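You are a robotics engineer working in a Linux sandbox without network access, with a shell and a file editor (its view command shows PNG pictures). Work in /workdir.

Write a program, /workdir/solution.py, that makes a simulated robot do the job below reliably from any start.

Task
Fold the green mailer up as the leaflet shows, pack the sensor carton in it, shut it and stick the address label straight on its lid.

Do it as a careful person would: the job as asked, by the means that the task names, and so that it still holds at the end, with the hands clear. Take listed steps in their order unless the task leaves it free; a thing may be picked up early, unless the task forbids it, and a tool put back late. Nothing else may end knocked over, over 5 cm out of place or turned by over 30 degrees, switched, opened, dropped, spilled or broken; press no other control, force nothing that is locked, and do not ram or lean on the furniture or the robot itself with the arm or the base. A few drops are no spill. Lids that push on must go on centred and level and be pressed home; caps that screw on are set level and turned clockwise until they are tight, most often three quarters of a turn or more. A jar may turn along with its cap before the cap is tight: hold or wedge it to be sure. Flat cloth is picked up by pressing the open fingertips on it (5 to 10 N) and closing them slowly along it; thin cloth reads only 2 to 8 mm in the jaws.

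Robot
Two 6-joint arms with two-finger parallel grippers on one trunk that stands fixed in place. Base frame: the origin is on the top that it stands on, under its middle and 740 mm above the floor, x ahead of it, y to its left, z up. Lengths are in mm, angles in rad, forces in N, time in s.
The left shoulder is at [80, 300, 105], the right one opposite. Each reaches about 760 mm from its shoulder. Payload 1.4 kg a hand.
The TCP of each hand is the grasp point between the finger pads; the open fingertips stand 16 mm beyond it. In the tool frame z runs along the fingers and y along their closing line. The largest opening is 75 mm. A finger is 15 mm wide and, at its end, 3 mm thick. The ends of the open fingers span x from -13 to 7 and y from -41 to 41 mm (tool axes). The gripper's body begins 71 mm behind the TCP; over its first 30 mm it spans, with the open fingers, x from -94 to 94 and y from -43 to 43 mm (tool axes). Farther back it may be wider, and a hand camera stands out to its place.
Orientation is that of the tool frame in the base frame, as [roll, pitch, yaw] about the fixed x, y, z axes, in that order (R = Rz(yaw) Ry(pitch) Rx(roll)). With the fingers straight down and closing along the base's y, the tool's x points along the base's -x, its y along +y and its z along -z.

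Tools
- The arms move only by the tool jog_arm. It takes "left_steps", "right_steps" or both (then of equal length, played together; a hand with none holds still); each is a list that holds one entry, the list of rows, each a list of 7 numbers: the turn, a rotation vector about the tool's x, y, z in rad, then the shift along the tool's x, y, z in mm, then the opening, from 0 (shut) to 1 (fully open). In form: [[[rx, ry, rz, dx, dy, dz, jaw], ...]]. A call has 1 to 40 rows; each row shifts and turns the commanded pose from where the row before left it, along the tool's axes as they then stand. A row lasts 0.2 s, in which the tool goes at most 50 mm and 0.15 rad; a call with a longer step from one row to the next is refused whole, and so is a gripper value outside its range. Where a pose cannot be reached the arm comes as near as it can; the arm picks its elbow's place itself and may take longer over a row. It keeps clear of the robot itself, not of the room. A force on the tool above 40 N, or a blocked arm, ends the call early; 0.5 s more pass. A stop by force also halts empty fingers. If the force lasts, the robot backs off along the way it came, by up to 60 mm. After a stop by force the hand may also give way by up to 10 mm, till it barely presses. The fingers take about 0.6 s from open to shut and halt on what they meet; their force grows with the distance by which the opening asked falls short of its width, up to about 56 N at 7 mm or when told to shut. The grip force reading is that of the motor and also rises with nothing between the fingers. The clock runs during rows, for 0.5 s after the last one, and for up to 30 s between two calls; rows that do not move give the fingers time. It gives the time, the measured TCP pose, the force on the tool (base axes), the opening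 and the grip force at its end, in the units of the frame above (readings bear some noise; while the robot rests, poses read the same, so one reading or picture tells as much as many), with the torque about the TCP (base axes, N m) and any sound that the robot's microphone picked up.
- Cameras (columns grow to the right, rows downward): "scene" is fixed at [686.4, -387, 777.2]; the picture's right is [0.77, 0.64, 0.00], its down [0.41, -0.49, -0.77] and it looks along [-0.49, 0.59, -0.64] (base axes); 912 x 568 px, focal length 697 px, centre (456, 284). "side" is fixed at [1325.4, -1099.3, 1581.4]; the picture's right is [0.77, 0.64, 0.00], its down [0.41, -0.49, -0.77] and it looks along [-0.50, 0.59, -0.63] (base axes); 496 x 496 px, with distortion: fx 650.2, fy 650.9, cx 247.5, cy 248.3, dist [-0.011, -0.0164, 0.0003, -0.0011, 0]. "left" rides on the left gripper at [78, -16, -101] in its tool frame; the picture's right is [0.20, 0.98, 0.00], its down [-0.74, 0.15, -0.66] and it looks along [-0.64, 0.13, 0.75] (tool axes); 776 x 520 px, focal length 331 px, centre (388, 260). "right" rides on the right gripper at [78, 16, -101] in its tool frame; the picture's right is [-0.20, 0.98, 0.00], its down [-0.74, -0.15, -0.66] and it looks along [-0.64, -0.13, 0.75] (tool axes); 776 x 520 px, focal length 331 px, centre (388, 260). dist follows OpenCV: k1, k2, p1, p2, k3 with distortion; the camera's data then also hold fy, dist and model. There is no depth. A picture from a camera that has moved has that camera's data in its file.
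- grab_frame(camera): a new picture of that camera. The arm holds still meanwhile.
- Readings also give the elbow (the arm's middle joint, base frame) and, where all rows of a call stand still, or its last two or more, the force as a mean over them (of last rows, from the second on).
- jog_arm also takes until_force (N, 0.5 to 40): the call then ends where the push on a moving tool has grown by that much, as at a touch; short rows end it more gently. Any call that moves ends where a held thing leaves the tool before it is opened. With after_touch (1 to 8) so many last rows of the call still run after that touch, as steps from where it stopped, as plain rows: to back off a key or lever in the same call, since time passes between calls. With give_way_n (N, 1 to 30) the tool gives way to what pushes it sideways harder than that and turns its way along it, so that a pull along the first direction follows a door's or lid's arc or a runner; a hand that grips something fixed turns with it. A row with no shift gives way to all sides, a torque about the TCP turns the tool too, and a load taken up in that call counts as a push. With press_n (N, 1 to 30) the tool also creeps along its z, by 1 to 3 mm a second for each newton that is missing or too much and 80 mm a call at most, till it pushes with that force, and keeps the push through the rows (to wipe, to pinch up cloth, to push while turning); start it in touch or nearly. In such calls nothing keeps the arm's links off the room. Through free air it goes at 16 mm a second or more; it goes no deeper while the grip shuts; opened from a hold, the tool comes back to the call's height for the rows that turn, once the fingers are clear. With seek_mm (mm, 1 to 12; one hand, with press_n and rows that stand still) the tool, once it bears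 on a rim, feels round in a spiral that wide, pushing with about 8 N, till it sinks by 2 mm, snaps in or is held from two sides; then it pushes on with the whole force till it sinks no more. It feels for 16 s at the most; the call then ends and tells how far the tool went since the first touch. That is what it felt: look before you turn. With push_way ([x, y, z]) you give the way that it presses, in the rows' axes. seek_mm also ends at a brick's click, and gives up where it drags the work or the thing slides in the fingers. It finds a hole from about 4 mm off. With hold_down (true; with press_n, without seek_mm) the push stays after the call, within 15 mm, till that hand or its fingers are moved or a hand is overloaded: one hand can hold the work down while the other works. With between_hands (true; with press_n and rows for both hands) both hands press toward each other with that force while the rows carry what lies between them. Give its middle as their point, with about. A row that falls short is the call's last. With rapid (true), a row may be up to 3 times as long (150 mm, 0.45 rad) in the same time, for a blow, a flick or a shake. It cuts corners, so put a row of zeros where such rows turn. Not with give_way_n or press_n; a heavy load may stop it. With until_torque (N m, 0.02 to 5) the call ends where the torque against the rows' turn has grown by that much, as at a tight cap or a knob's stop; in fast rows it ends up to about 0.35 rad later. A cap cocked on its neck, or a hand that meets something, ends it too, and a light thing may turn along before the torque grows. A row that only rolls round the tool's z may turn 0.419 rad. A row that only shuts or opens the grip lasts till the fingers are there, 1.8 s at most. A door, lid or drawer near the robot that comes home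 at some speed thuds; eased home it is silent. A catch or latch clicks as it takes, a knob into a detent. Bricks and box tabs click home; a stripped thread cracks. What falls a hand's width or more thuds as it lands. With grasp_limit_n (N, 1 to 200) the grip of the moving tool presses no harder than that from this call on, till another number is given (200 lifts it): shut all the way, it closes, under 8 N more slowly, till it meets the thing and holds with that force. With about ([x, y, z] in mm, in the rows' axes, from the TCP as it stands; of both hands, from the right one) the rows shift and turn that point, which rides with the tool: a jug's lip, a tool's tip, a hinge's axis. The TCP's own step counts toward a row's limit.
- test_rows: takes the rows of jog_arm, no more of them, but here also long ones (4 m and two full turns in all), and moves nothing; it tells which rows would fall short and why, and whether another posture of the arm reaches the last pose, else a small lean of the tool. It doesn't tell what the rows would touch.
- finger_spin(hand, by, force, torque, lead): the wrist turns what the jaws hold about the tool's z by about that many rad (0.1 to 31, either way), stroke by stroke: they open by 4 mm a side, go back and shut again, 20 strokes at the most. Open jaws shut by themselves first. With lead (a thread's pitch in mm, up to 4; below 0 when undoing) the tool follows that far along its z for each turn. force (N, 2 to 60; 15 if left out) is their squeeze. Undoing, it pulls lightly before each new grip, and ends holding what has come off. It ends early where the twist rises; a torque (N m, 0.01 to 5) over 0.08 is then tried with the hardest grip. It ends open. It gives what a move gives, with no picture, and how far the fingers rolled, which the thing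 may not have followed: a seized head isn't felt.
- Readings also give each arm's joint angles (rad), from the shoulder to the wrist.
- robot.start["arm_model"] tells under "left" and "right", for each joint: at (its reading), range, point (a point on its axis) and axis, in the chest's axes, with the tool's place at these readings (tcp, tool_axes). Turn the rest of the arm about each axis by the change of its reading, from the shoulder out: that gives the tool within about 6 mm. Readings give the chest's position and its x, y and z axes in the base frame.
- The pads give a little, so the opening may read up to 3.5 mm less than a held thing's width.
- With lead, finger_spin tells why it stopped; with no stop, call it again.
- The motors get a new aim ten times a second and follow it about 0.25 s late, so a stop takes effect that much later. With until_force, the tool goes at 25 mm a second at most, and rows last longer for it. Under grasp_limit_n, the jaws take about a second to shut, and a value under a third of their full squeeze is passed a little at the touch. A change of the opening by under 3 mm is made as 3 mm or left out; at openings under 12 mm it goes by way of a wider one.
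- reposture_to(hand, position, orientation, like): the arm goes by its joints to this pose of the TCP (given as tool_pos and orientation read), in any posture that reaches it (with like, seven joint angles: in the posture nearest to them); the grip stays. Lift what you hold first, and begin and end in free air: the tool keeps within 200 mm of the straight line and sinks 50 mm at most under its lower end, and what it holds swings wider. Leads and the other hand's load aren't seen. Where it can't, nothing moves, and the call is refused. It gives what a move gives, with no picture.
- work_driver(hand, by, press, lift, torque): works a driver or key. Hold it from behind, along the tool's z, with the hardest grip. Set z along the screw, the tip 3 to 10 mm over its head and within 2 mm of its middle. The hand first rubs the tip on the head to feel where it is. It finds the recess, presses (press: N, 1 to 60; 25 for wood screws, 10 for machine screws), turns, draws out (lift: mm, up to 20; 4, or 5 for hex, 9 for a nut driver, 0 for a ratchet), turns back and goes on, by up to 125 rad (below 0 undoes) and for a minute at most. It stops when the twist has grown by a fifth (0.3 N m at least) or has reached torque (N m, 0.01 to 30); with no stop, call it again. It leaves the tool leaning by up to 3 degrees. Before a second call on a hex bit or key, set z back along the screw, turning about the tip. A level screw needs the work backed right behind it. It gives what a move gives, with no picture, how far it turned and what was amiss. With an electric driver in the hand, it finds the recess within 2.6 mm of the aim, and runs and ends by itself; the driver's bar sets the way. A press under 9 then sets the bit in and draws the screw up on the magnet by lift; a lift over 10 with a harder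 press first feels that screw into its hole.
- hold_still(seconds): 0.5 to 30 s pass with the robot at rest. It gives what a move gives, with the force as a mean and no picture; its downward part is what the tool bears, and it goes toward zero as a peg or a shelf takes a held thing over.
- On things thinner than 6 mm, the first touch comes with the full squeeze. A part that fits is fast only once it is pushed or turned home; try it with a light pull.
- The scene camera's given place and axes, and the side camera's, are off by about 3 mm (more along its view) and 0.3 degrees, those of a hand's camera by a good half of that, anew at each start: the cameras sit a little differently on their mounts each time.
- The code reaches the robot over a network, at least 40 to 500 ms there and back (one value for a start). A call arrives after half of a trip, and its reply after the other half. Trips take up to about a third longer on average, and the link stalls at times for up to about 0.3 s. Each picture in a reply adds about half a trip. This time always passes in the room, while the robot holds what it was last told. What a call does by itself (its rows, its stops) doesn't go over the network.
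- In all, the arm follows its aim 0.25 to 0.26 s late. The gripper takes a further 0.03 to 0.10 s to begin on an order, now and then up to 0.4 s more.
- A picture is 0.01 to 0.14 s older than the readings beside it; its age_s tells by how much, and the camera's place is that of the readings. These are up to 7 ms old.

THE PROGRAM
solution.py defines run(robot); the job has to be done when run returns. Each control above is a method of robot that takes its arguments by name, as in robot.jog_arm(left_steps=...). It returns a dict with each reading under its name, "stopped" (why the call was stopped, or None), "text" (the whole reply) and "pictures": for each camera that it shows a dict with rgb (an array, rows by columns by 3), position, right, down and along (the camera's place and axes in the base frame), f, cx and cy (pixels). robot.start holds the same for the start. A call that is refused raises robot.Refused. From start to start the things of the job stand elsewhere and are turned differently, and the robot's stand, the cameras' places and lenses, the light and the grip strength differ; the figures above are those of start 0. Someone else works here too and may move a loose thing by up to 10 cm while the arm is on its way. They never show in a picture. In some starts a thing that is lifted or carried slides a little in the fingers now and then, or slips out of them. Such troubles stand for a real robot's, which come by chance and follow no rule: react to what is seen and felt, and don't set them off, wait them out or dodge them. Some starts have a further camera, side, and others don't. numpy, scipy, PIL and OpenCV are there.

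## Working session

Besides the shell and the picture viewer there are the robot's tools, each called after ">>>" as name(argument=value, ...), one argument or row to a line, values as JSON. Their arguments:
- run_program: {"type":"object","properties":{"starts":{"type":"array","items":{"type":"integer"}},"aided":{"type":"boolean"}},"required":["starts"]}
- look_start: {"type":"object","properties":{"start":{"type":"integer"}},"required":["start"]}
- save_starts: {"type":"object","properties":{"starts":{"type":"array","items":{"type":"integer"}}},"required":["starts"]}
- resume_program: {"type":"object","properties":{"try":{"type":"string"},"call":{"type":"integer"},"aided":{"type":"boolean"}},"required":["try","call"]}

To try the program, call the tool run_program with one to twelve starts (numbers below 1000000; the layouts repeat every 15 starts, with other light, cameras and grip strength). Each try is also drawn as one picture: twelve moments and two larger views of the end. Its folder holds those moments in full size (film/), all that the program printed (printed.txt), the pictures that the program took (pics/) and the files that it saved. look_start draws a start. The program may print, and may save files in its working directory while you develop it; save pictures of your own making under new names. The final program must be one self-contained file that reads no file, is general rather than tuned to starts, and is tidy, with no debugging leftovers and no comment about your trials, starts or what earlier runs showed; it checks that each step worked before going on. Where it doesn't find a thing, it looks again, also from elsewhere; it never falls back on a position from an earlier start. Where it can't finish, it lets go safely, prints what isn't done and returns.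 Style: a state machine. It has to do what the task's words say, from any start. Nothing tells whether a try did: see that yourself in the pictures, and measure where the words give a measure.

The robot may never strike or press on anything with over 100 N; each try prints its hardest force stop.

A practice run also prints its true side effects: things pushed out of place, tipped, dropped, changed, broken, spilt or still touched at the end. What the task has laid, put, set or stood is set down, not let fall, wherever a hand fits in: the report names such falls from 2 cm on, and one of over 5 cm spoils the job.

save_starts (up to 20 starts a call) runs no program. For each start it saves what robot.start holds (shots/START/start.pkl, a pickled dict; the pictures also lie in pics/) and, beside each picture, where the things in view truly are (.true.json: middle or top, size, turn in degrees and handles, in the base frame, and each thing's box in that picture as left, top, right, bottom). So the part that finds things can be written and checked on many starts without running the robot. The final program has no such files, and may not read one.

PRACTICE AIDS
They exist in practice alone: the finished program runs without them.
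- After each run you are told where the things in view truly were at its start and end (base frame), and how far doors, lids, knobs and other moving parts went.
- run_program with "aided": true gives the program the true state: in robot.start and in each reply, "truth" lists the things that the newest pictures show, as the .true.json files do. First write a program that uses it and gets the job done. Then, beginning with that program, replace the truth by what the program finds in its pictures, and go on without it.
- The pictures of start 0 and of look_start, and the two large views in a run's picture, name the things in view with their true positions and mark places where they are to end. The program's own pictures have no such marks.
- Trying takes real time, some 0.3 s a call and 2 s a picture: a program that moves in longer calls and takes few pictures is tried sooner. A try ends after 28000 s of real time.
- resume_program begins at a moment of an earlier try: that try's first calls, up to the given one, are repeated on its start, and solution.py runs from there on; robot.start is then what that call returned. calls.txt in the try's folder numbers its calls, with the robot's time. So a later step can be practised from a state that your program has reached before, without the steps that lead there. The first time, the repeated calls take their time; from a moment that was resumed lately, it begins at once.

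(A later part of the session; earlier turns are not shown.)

```bash
cd /workdir; cat src/b_vision.py
```

```text
from a_geom import *
from functools import partial


# ---------------------------------------------------------------- pictures

AREA = 60.0  # mm2 of wrong colour that weigh as much as a slight surprise
MAST = [(vec(-5, 0, 60), vec(-200, 0, 680), 26), (vec(0, 0, 0), 60 * Z, 52)]


class View:
    """A picture with the readings that belong to it."""

    def __init__(self, camera, picture, readings):
        self.camera, self.readings, self.rgb = camera, readings, picture["rgb"]
        self.f, self.centre = picture["f"], vec(picture["cx"], picture["cy"]) - 0.5
        self.given = frame(picture["position"],
                           orthonormal(np.column_stack([picture[k] for k in ("right", "down", "along")])))
        self.pose = self.given
        self.smooth = cv2.GaussianBlur(self.rgb.astype(np.float32), (0, 0), 0.8)
        r, g, b = np.moveaxis(self.smooth, 2, 0)
        self.excess = np.minimum(g - r, 4 * (g - b) + 0.4 * g)
        self.green = self.excess / (g + r + 20)
        self.murky = ((g < 50) & (np.abs(self.green - 0.03) < 0.06)).astype(np.uint8)  # may be green in deep shade
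        self.hidden, self.shrink = np.zeros(self.green.shape, np.uint8), 4 if camera in HANDS else 2

    def project(self, points):
        local = apply(inv(self.pose), points)
        return self.centre + self.f * local[..., :2] / np.maximum(local[..., 2:], 1e-3)

    def rays(self, pixels):
        flat = (np.asarray(pixels, float) - self.centre) / self.f
        return np.concatenate([flat, np.ones(flat.shape[:-1] + (1,))], -1) @ self.pose[:3, :3].T

    def on_level(self, pixels, height):
        rays = self.rays(pixels)
        return self.pose[:3, 3] + rays * ((height - self.pose[2, 3]) / rays[..., 2:])

    def inside(self, pixels, border=3):
        size = vec(*self.green.shape[::-1])
        return ((pixels > border) & (pixels < size - 1 - border)).all(-1)

    def sample(self, image, pixels):
        return map_coordinates(image, [pixels[..., 1], pixels[..., 0]], order=1, mode="nearest")

    def free(self, pixels):
        return self.inside(pixels) & (self.sample(self.hidden, pixels) == 0)

    def cover(self, hulls, shrink=1):
        """The mask of what convex bodies cover, `shrink` times smaller than the picture."""
        mask, back = np.zeros(self.green[::shrink, ::shrink].shape, np.uint8), inv(self.pose)
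        for hull in hulls:
            local = apply(back, hull)
            ahead = local[:, 2] > 12
            if not ahead.all():
                near, local = local[~ahead], local[ahead]
                share = (local[:, None, 2:] - 12) / (local[:, None, 2:] - near[:, 2:])
                local = np.vstack([local, (local[:, None] * (1 - share) + near * share).reshape(-1, 3)])
            if len(local):
                pixels = (self.centre + self.f * local[:, :2] / local[:, 2:]) * 8 / shrink
                cv2.fillConvexPoly(mask, cv2.convexHull(pixels.astype(np.int32)), 1, shift=3)
        return mask

    def hide(self, hulls):
        self.hidden = cv2.dilate(self.cover(hulls), np.ones((7, 7), np.uint8))
        evidence = np.clip((self.green - 0.07) / 0.04, np.where(self.hidden | self.murky, 0, -1), 1)
        distance = 140 if self.camera in HANDS else np.linalg.norm(self.pose[:3, 3] - 300 * X)
        self.evidence = evidence[::self.shrink, ::self.shrink] * (self.shrink * distance / self.f) ** 2

    def silhouette(self, frames):
        return self.cover([apply(T, PANELS[name].slab) for name, T in frames.items()])

    def overlap(self, frames):
        eye = self.pose[:3, 3]
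        faces = [apply(T, PANELS[name].faces[int((eye - T[:3, 3]) @ T[:3, 2] > CARD / 2)])
                 for name, T in frames.items()]
        return (self.evidence * self.cover(faces, self.shrink)).sum()

    def from_above(self, xs, ys, height, image):
        """`image` laid out on a level plane (rows by x, columns by y), and where that is really seen."""
        grid = np.stack([*np.meshgrid(xs, ys, indexing="ij"), np.full((len(xs), len(ys)), height)], -1)
        pixels = self.project(grid).astype(np.float32)
        return cv2.remap(image, pixels[..., 0], pixels[..., 1], cv2.INTER_LINEAR), self.free(pixels)

    def green_ends(self, pixels, normals, reach):
        """How far along each normal the green ends, nearest first; nan where it doesn't within reach."""
        steps = np.arange(-np.ceil(reach.max()) - 4, np.ceil(reach.max()) + 4.1, 1.0)
        line = pixels[:, None] + normals[:, None] * steps[:, None]
        excess, green, free = self.sample(self.excess, line), self.sample(self.green, line), self.free(line)
        fall = excess[:, 1:-3] - excess[:, 3:-1]
        before, peak, after = fall[:, :-2], fall[:, 1:-1], fall[:, 2:]
        within = green[:, :-6]
        beyond = np.minimum(np.minimum(green[:, 4:-2], green[:, 5:-1]), green[:, 6:])
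        good = ((peak >= before) & (peak > after) & (peak > 0.2 * excess[:, :-6]) & (within > 0.05)
                & (beyond < 0.5 * within) & free[:, :-6] & free[:, 6:])
        where = steps[3:-3] + 0.5 * (before - after) / np.minimum(before - 2 * peak + after, -1e-6)
        distance = np.where(good & (np.abs(where) < reach[:, None]), np.abs(where), np.inf)
        nearest = distance.argmin(1)[:, None]
        return np.where(np.isfinite(distance.min(1)), np.take_along_axis(where, nearest, 1)[:, 0], np.nan)


def find_table_edge(views):
    """How far ahead the table ends: where all views show a change of colour along a line across the robot's front."""
    xs, ys = np.arange(250, 600, 2.0), np.arange(-450, 650, 5.0)
    scores = np.zeros(len(xs))
    for view in views:
        colours, seen = view.from_above(xs, ys, 0, np.log(view.smooth + 15))
        seen &= view.from_above(xs, ys, 0, view.green)[0] < 0.04
        for i in range(10, len(xs) - 10):
            usable = seen[i - 10:i + 11].all(0)
            if usable.sum() > 15:
                scores[i] += min(np.linalg.norm(np.median(colours[i - k, usable] - colours[i + k, usable], 0))
                                 for k in (2, 5, 10))
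    return xs[scores.argmax()]


def climb(score, start, sizes, scale=(1, 1, 1)):
    """Improve two shifts and a turn by steps of the given sizes."""
    for size in sizes:
        for steps in (cuboid((0, -1, 1), (0, -1, 1), [0]), cuboid([0], [0], (0, -1, 1))):
            start = max(start + size * steps * scale, key=score)
    return start


def level(place, height=0.0):
    return frame((*place[:2], height), rot(Z, place[2]))


def read_pose(readings, hand):
    return frame(readings[hand + "_tool_pos"],
                 Rotation.from_euler("xyz", readings[hand + "_orientation"]).as_matrix())


def read_joints(readings, hand):
    return np.array(readings[hand + "_joint angles"])[JOINTS]


class Tracker:
    """One Gaussian estimate of the arms' and cameras' errors and of the mailer's place and folds.

    Each picture updates it by fitting the cut edges of the mailer's panels to where the green ends.
    """

    def __init__(self, arms):
        self.arms, self.slots, mean, spread = arms, {}, [], []

        def add(name, sigmas, values=0.0):
            self.slots[name] = slice(len(mean), len(mean) + len(sigmas))
            mean.extend(np.broadcast_to(values, len(sigmas)))
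            spread.extend(sigmas)

        for hand in HANDS:
            add((hand, "zero"), [0.012, 0.012, 0.012, 0.04, 0.04, 0.04])
            add((hand, "flex"), [1e-6, 0.002, 0.002, 0.006, 0.006, 1e-6], [0, 0.001, 0.001, 0.012, 0.012, 0])
            add((hand, "stand"), [5, 5, 2.5])
            add((hand, "mount"), [1.0, 1.0, 1.3, 0.003, 0.003, 0.003])
        add(("scene", "mount"), [4, 4, 7, 0.007, 0.007, 0.007])
        add(("scene", "jitter"), [1e-3] * 6)
        add("base", [30, 30, 10])
        for name in CREASES:
            add(name, [0.2])
        for hand in HANDS:
            add((hand, "jitter"), [1e-3] * 6)
        self.x, self.P = np.array(mean, float), np.diag(np.square(spread))
        self.mailer = np.arange(self.slots["base"].start, self.slots[CREASES[-1]].stop)
        self.fixed, self.matched = set(), np.zeros((0, 2), int)

    def __getitem__(self, name):
        return self.x[self.slots[name]]

    def reset(self, name, value, sigma):
        slot = self.slots[name]
        self.x[slot] = value
        self.P[slot, :] = self.P[:, slot] = 0
        self.P[slot, slot] = np.diag(np.broadcast_to(np.square(sigma), len(self[name])))

    def loosen(self, name, sigma):
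        slot = self.slots[name]
        self.P[slot, slot] += np.diag(np.broadcast_to(np.square(sigma), len(self[name])))

    def angle(self, name):
        return self[name][0]

    def base(self):
        return level(self["base"])

    def frames(self):
        return panel_frames(self.base(), {name: self.angle(name) for name in CREASES})

    def joint_errors(self, hand, q):
        return self[hand, "zero"] + self[hand, "flex"] * self.arms[hand].weight_torques(q)

    def true_joints(self, readings, hand):
        q = self.arms[hand].solve(read_pose(readings, hand))
        return q + self.joint_errors(hand, q)

    def true_pose(self, readings, hand):
        return frame(self[hand, "stand"]) @ self.arms[hand].pose(self.true_joints(readings, hand))

    def true_chain(self, hand, q):
        """Like Arm.chain, but where the arm truly is at joint readings q."""
        tool, points, axes = self.arms[hand].chain(q + self.joint_errors(hand, q))
        return frame(self[hand, "stand"]) @ tool, points + self[hand, "stand"], axes

    def joints_for(self, hand, T):
        """The joint readings at which the tool truly has pose T, stops aside."""
        q = self.arms[hand].solve(frame(-self[hand, "stand"]) @ T)
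        return q - self.joint_errors(hand, q)

    def locate(self, view):
        """Set the view's camera pose; give how it moves (shift, turn about the origin) with the state."""
        twists = np.zeros((6, len(self.x)))
        camera, pose = view.camera, view.given
        if camera in HANDS:
            q = self.true_joints(view.readings, camera)
            tool, points, axes = self.arms[camera].chain(q)
            pose = frame(self[camera, "stand"]) @ tool @ inv(read_pose(view.readings, camera)) @ pose
            joints = np.vstack([np.cross(points, axes).T, axes.T])
            twists[:, self.slots[camera, "zero"]] = joints
            twists[:, self.slots[camera, "flex"]] = joints * self.arms[camera].weight_torques(q)
            twists[:3, self.slots[camera, "stand"]] = np.eye(3)
        for name in ((camera, "mount"), (camera, "jitter")):
            pose = pose @ frame(self[name][:3], rotv(self[name][3:]))
            R = pose[:3, :3]
            twists[:, self.slots[name]] = np.block([[R, np.cross(pose[:3, 3], R.T).T], [np.zeros((3, 3)), R]])
        view.pose = pose
        return twists

    def hide_robot(self, view, things=()):
        hulls = list(things)
        capsules = list(MAST)
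        for hand, arm in self.arms.items():
            tool, points, axes = arm.chain(self.true_joints(view.readings, hand))
            stand = self[hand, "stand"]
            parts, links = arm.hand_parts(view.readings[hand + "_finger_gap"]), arm.links(points + stand, axes)
            if hand == view.camera:
                parts, links = parts[:5], links[:2]
            hulls += [apply(tool, part.corners) + stand for part in parts]
            capsules += links
        view.hide(hulls + [np.vstack([a + BALL * r, b + BALL * r]) for a, b, r in capsules])

    def edges(self, view):
        """Where green should end, at cut edges and at the outline: pixels, normals, slopes by the state, panels."""
        twists, frames, eye = self.locate(view), self.frames(), view.pose[:3, 3]
        parts = []
        for i, (name, panel) in enumerate(PANELS.items()):
            T = frames[name]
            face = CARD if apply(inv(T), eye)[2] > CARD / 2 else 0.0
            parts.append((apply(T, panel.spots + face * Z), apply(T, panel.spots + (CARD - face) * Z),
                          panel.normals @ T[:3, :3].T, np.cross(panel.normals, Z) @ T[:3, :3].T,
                          np.full(len(panel.spots), i), panel.cut))
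        spots, behind, outs, alongs, owners, cut = map(np.concatenate, zip(*parts))
        pixels = view.project(spots)
        tangents = view.project(spots + alongs * 0.1) - pixels
        normals = tangents[:, ::-1] * (1, -1) / (np.linalg.norm(tangents, axis=1)[:, None] + 1e-9)
        spread = ((view.project(spots + outs * 0.1) - pixels) * normals).sum(1) * 10
        normals *= np.where(spread < 0, -1, 1)[:, None]
        rim_width = ((view.project(behind) - pixels) * normals).sum(1)
        spots = np.where((~cut & (rim_width > 0))[:, None], behind, spots)
        pixels, local = view.project(spots), apply(inv(view.pose), spots)
        clear = view.sample(view.silhouette(frames), pixels + 2.5 * normals) == 0
        keep = (view.free(pixels) & (local[:, 2] > 25) & (np.abs(spread) > 0.15 * view.f / local[:, 2])
                & (clear | cut & (rim_width > 1.5)) & (view.sample(view.murky, pixels - 4 * normals) == 0))
        for offset in (-3, 0, 4):
            hits = panels_hit(frames, eye, eye + view.rays((pixels + offset * normals)[keep]) * local[keep, 2:])
            hits[owners[keep], np.arange(keep.sum())] = np.inf
            unhidden = hits.min(0) > 1 + (4 if offset > 0 else -1) / local[keep, 2]
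            keep[keep] = unhidden | ~cut[keep] & (offset <= 0)
        spots, pixels, normals, local, owners = (a[keep] for a in (spots, pixels, normals, local, owners))
        pull = np.c_[normals, -(normals * local[:, :2]).sum(1) / local[:, 2]] * view.f / local[:, 2:]
        pull = pull @ view.pose[:3, :3].T
        wrench = np.c_[pull, np.cross(spots, pull)]
        slopes = -wrench @ twists

        def turning(point, axis):
            return np.radians(wrench @ np.r_[cross(point, axis), axis])

        slopes[:, self.slots["base"]] = np.c_[pull[:, :2], turning(frames["base"][:3, 3], Z)]
        for name, moved in CARRIES.items():
            T, panel = frames[name], PANELS[name]
            slopes[:, self.slots[name].start] = moved[owners] * turning(apply(T, panel.crease), T[:3, :3] @ panel.axis)
        return pixels, normals, slopes, owners, np.hypot(1, 1.0 * ~cut[keep] * view.f / local[:, 2])

    def fit(self, views, prior, spread):
        """Pull the state onto the edges in the views; give the information gained and which edges match."""
        stiffness = np.linalg.inv(spread)
        for share in (1, 1, 0.7, 0.5, 0.35, 0.22, 0.12, 0.05, 0, 0):
            information, pull, matched = stiffness.copy(), stiffness @ (prior - self.x), []
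            for view in views:
                pixels, normals, slopes, owners, blur = self.edges(view)
                if len(pixels):
                    reach = np.clip(share * 2.5 * np.sqrt(((slopes @ spread) * slopes).sum(1)), 0, 70) + 3.5 * blur
                    misses = view.green_ends(pixels, normals, reach)
                    miss = np.nan_to_num(misses)
                    variance = 2.2 * blur ** 2 + reach ** 2 / 36
                    weights = np.isfinite(misses) / (1 + (3.5 * miss / reach) ** 2) / variance
                    information += slopes.T @ (slopes * weights[:, None])
                    pull += slopes.T @ (weights * miss)
                    matched.append(np.c_[owners, np.abs(np.nan_to_num(misses, nan=99)) < 1.8 * blur])
            self.x = self.x + np.linalg.solve(information, pull)
        return information, np.vstack([np.zeros((0, 2), int), *matched])

    def overlap(self, views):
        """By how many mm2 the mailer, as estimated, covers more green than other colours."""
        frames = self.frames()
        return sum(view.overlap(frames) for view in views)

    def oddness(self, prior):
        """How unlikely the mailer's state is; a big surprise counts for little more than a small one."""
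        misses = (self.x - prior)[self.mailer]
        return (1.5 * np.log1p(misses ** 2 / np.diag(self.P)[self.mailer] / 2) + np.abs(misses) / 12).sum()

    def search(self, views, prior):
        """Shift, turn and fold the estimate by trial until it covers the green."""
        def score(name, value):
            self[name][:] = value
            return self.overlap(views) / AREA - self.oddness(prior)

        for view in views:
            self.locate(view)
        for sizes in ((40, 40, 20, 10, 5), (8, 4, 2)):
            self["base"][:] = climb(partial(score, "base"), self["base"].copy(), sizes, (1, 1, 0.3))
            for name in CREASES:
                angle = self.angle(name)
                if name not in self.fixed:
                    self[name][0] = max(angle, prior[self.slots[name]][0], angle - 4, angle + 4, *range(-10, 111, 10),
                                        key=partial(score, name))

    def scan(self, views, name):
        """Turn one crease to where most edges are found."""
        def score(angle):
            self[name][0], total = angle, 0.0
            for view in views:
                pixels, normals, slopes, _, blur = self.edges(view)
                if len(pixels):
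                    reach = 1.8 * blur + 2 * np.abs(slopes[:, self.slots[name].start])
                    total += (np.isfinite(view.green_ends(pixels, normals, reach)) - 0.5).sum() / 2
            return total + self.overlap(views) / AREA

        self[name][0] = max(range(-8, 111, 4), key=score)

    def settle(self, views, prior):
        """Fit from the present state on; give its score, the state, the information and the edges that match."""
        surprise = np.zeros(len(prior))
        surprise[self.mailer] = (self.x - prior)[self.mailer]
        surprised = np.abs(surprise) > 2 * np.sqrt(np.diag(self.P))
        information, matched = self.fit(views, prior + surprise * surprised, self.P + np.diag(surprised * 36.0))
        others = np.delete(np.arange(len(prior)), self.mailer)
        drift = (self.x - prior)[others]
        score = (self.overlap(views) / AREA + (matched[:, 1] - 0.4).sum() / 2 - self.oddness(prior)
                 - drift @ np.linalg.solve(self.P[np.ix_(others, others)], drift) / 2)
        return score, self.x.copy(), information, matched

    def beats(self, views, folds):
        """Whether the estimate fits the views clearly better than it would with these other folds."""
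        prior = self.x.copy()
        score, self.x = self.settle(views, prior)[0], prior.copy()
        for name, angle in folds.items():
            self[name][0] = angle
        rival, self.x = self.settle(views, self.x.copy())[0], prior
        return score > rival + 14

    def prepare(self, view, things=()):
        """Place a new view, and mask the robot and other convex things in it."""
        self.reset((view.camera, "jitter"), 0, [0.5, 0.5, 0.5, 0.002, 0.002, 0.002] if view.camera in HANDS
                   else [0.3, 0.3, 0.3, 0.0003, 0.0003, 0.0003])
        self.locate(view)
        self.hide_robot(view, things)
        return view

    def update(self, views):
        """Take views in. Gives the share of the mailer's edges that were found, or 0 if they were too few."""
        for name in set(CREASES) - self.fixed:
            self.loosen(name, 2.5 if abs(self.angle(name)) > 5 else 0.5)
        prior, random, scanned = self.x.copy(), np.random.default_rng(0), {"base", *self.fixed}
        best = self.settle(views, prior)
        for attempt in range(7):
            self.x, (owners, found) = best[1].copy(), best[3].T
            wanting = dict(zip(PANELS, np.bincount(owners, 0.55 - found, len(PANELS))))
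            worst = max(wanting, key=lambda name: wanting[name] * (name not in scanned))
            if attempt < 2 and (attempt == 0 or (found - 0.8).sum() < 0):
                self.x = best[1].copy() if attempt else prior.copy()
                self.search(views, prior)
            elif worst not in scanned and wanting[worst] > 2.5 and (found - 0.5).sum() > 0:
                self.scan(views, worst)
                scanned.add(worst)
            elif (found - 0.7).sum() < 0:
                self.x += np.linalg.cholesky(self.P) @ random.standard_normal(len(prior))
            else:
                continue
            best = max(best, self.settle(views, prior), key=lambda result: result[0])
        _, self.x, information, self.matched = best
        share = self.matched[:, 1].mean() if self.matched[:, 1].sum() >= 20 else 0.0
        if share > 0.6:
            P = np.linalg.inv(information)
            self.P = (P + P.T) / 2
        else:
            self.x, share = prior, 0.0
        for view in views:
            self.locate(view)
        return share


def find_blank(view):
    """The likeliest place of the flat blank on the table, if any, and whether that is sure."""
    cell, half = 5.0, 60
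    xs, ys = np.arange(-250, 800, cell), np.arange(-700, 900, cell)
    green, seen = view.from_above(xs, ys, CARD, view.green)
    evidence = np.where(seen, np.where(green > 0.06, 1, -0.6), 0).astype(np.float32)
    fits = []
    for yaw in range(-180, 180, 3):
        shape = np.zeros((2 * half + 1, 2 * half + 1), np.float32)
        for panel in PANELS.values():
            corners = (panel.corners @ rot(Z, yaw)[:2, :2].T / cell + half)[:, ::-1]
            cv2.fillConvexPoly(shape, np.round(corners * 16).astype(np.int32), 1, shift=4)
        scores = cv2.matchTemplate(evidence, shape, cv2.TM_CCORR) / shape.sum()
        i, j = np.unravel_index(scores.argmax(), scores.shape)
        fits.append((scores[i, j], xs[i + half], ys[j + half], yaw))
    share, *place = max(fits)
    return (vec(*place) if share > 0.12 else None), share > 0.35


# ---------------------------------------------------------------- the carton and the label
# Carton frame: origin under its middle, x along it. Its place is x, y, turn and the height of its top.
# Label frame: origin in its middle, x toward the end that juts over the feeder, z out of the printed face.

CARTON = vec(115, 56, 32)
LABEL = vec(94, 62)
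LABEL_CORNERS = cuboid(*np.outer(LABEL, (-0.5, 0.5)), [0])
LABEL_HEIGHT = 75.0
FEEDER = vec(-98, -57, -LABEL_HEIGHT), vec(20, 57, 0)  # opposite corners, label frame


def plain_colours(view):
    """From -1 to 1: how much a view is white, grey or blue rather than wood or green card; and how light it is."""
    r, g, b = np.moveaxis(view.smooth + 8, 2, 0)
    wood = (r > 110) & (b < 0.72 * r)
    tint, light = np.median(np.r_[(b / r)[wood], [0.6] * 500]), np.median(np.r_[g[wood], [140] * 500])
    plain = np.minimum((b / r - 1.2 * tint) / 0.05, (0.07 - view.green) / 0.03)
    return np.clip(plain, -1, 1), np.clip(np.log(g / light / 0.9) / 0.2, -1, 1)


def carton_colours(view):
    """Where a view is blue; and, from -1 to 1, how much it is like the carton."""
    r, g, b = np.moveaxis(view.smooth + 8, 2, 0)
    blue = (b > 1.15 * r) & (b > 1.08 * g) & ((b > 1.6 * r) & (b > 45) | (b > 125) & (view.hidden == 0))
    unsure = (view.hidden > 0) | (r + g + b < 190) & (view.green < 0.07)
    return blue, np.where(blue, 1, np.where(unsure, 0, plain_colours(view)[0]))


def carton_corners(height=CARTON[2]):
    """The corners of the carton as it lies flat or, with the greater height, on its long side."""
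    return cuboid((-0.5, 0.5), (-0.5, 0.5), (0, 1)) * (CARTON[0], CARTON[1:].sum() - height, height)


def fit_carton(view, carton_at, seeds, heights=CARTON[2:]):
    """Fit three numbers, that `carton_at` makes a frame of, and one of the heights to the carton in a view;
    and whether it is well seen."""
    like = carton_colours(view)[1][::2, ::2]

    def covered(numbers, corners):
        return view.cover([apply(carton_at(numbers), corners)], 2) > 0

    def fitted(height):
        corners = carton_corners(height)

        def score(numbers):
            return like[covered(numbers, corners)].sum()

        best = max((climb(score, seed, (12, 12, 8, 8, 6, 4)) for seed in seeds), key=score)
        best = climb(score, best, (4, 3, 2, 2, 1, 1, 0.5))
        top, around = like[covered(best, corners[1::2])], like[covered(best, corners * 1.25) > covered(best, corners)]
        in_view = view.inside(view.project(apply(carton_at(best), corners * (0.6, 1, 1)))).all()
        return score(best), vec(*best, height), in_view and (top > 0).mean() > 0.7 and (around > 0).mean() < 0.3

    return max(map(fitted, heights), key=lambda fit: fit[0])[1:]


def find_carton(view):
    """The likeliest place of the carton, flat on the table, if any, and whether that is sure."""
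    grid = cuboid(np.arange(-60, 560, 5), np.arange(-650, 650, 5), [CARTON[2]])
    pixels = view.project(grid)
    spots = grid[(view.sample(1.0 * carton_colours(view)[0], pixels) > 0.5) & view.inside(pixels), :2]
    if len(spots) < 8:
        return None, False
    middle = spots[cKDTree(spots).query_ball_point(spots, 40, return_length=True).argmax()]
    middle = spots[np.linalg.norm(spots - middle, axis=1) < CARTON[0]].mean(0)
    return fit_carton(view, level, [vec(*middle, yaw) for yaw in range(0, 180, 20)])


def label_rim(inset, reach=LABEL[0]):
    """Spots `inset` mm inside the label's rim, up to `reach` mm from its printed end, and their normals."""
    (a, b), end = LABEL / 2 - inset, LABEL[0] / 2
    rows = [(-a, y, 0, -1, 0, 0) for y in np.arange(-26, 27, 2)]
    rows += [(x, s * b, 0, 0, s, 0) for x in np.arange(4 - end, reach - end - 3, 2) for s in SIDES]
    return np.hsplit(np.array(rows, float), 2)


def find_label(view):
    """The likeliest place and height of the white label on its dark feeder, if any, and whether that is sure."""
    plain, light = plain_colours(view)
    white, dark = (np.where(view.hidden, 0, np.minimum(plain, s * light)).astype(np.float32) for s in SIDES)
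    xs, ys = np.arange(-100, 560, 4.0), np.arange(-800, 800, 4.0)
    (whites, seen), (darks, _) = (view.from_above(xs, ys, LABEL_HEIGHT, image) for image in (white, dark))
    whites, darks = (cv2.blur(1.0 * (image > 0) * seen, (11, 11)) for image in (whites, darks))
    nearby = cv2.blur(darks, (25, 25))
    likely = whites * np.minimum(nearby, 0.4) * (cv2.blur(whites, (41, 41)) < 0.25)
    peaks = np.argwhere((likely > 0.08) & (likely == cv2.dilate(likely, np.ones((25, 25)))))
    peaks = sorted(peaks, key=lambda peak: -likely[tuple(peak)])[:4]

    def parts(place):
        label, feeder = (view.cover([apply(level(place, LABEL_HEIGHT), corners)], 2)
                         for corners in (LABEL_CORNERS, cuboid(*zip(*FEEDER))))
        return white[::2, ::2][label > 0], dark[::2, ::2][feeder > label]

    def score(place):
        label, feeder = parts(place)
        return 2 * (label + 0.3).sum() + feeder.sum()

    def matching(place):
        return min((part > 0).sum() / ((part != 0).sum() + 1) for part in parts(place))

    def contrasts(place, height, width):
        inside, outside = (view.project(apply(level(place, height), label_rim(inset, 58)[0]))
                           for inset in (width, -width))
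        return (view.sample(shade, inside) - view.sample(shade, outside)) * (view.free(inside) & view.free(outside))

    def on_rim(place, height):
        place = vec(*view.on_level(view.project(vec(*place[:2], LABEL_HEIGHT)), height)[:2], place[2])
        for width, sizes in ((4, (4, 2)), (2, (2, 1)), (0.8, (1, 0.5, 0.25))):
            place = climb(lambda trial: contrasts(trial, height, width).mean(), place, sizes)
        return place, height

    def fitted(rough):
        steep = unit(view.pose[:3, 3] - (*rough[:2], LABEL_HEIGHT))[2] > sin(45)
        errors = range(-15, 16, 2) if view.camera in HANDS and steep else [0]
        place, height = max((on_rim(rough, LABEL_HEIGHT + error) for error in errors),
                            key=lambda fit: contrasts(*fit, 0.8).mean())
        rim = contrasts(place, height, 2.5)
        share = (rim > 0.6).sum() / max((rim != 0).sum(), 0.85 * len(rim))
        sure = matching(rough) > 0.5 and share > 0.87 and (steep or view.camera not in HANDS)
        return sure, share, vec(*place, height)

    shade = np.log(view.smooth.min(2) + 12)
    places = [max((climb(score, vec(xs[i], ys[j], yaw), (16, 12, 8, 8, 4)) for yaw in range(-180, 180, 45)), key=score)
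              for i, j in peaks]
    sure, share, place = max((fitted(place) for place in places if matching(place) > 0.4),
                             key=lambda fit: fit[:2], default=(False, 0, None))
    return (place if share > 0.4 else None), sure


def fit_label(view, label_at, reach):
    """Fit three numbers, that `label_at` makes a frame of, to a white label over the lid; and whether one is there."""
    def contrasts(numbers, width):
        inside, outside = (view.project(apply(label_at(numbers), label_rim(inset, reach)[0]))
                           for inset in (width, -width))
        contrast = np.clip(view.sample(whiteness, inside) - view.sample(whiteness, outside), -1, 1)
        return contrast * (view.free(inside) & view.free(outside))

    whiteness = np.log(view.smooth.min(2) + 12) - np.clip(view.green / 0.14, 0, 1) / 2
    fits = []
    for numbers in cuboid((0,), (0, -12, 12), (0, -12, 12)):
        for width, sizes in ((7, (8, 6, 4)), (4, (4, 2)), (2, (2, 1)), (0.8, (1, 0.5, 0.25))):
            numbers = climb(lambda trial: contrasts(trial, width).mean(), numbers, sizes)
        fits.append(((contrasts(numbers, 2) > 0.45).mean(), contrasts(numbers, 0.8).mean(), numbers))
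    share, _, numbers = max(fits, key=lambda fit: fit[0] + fit[1])
    return numbers, share > 0.6
```

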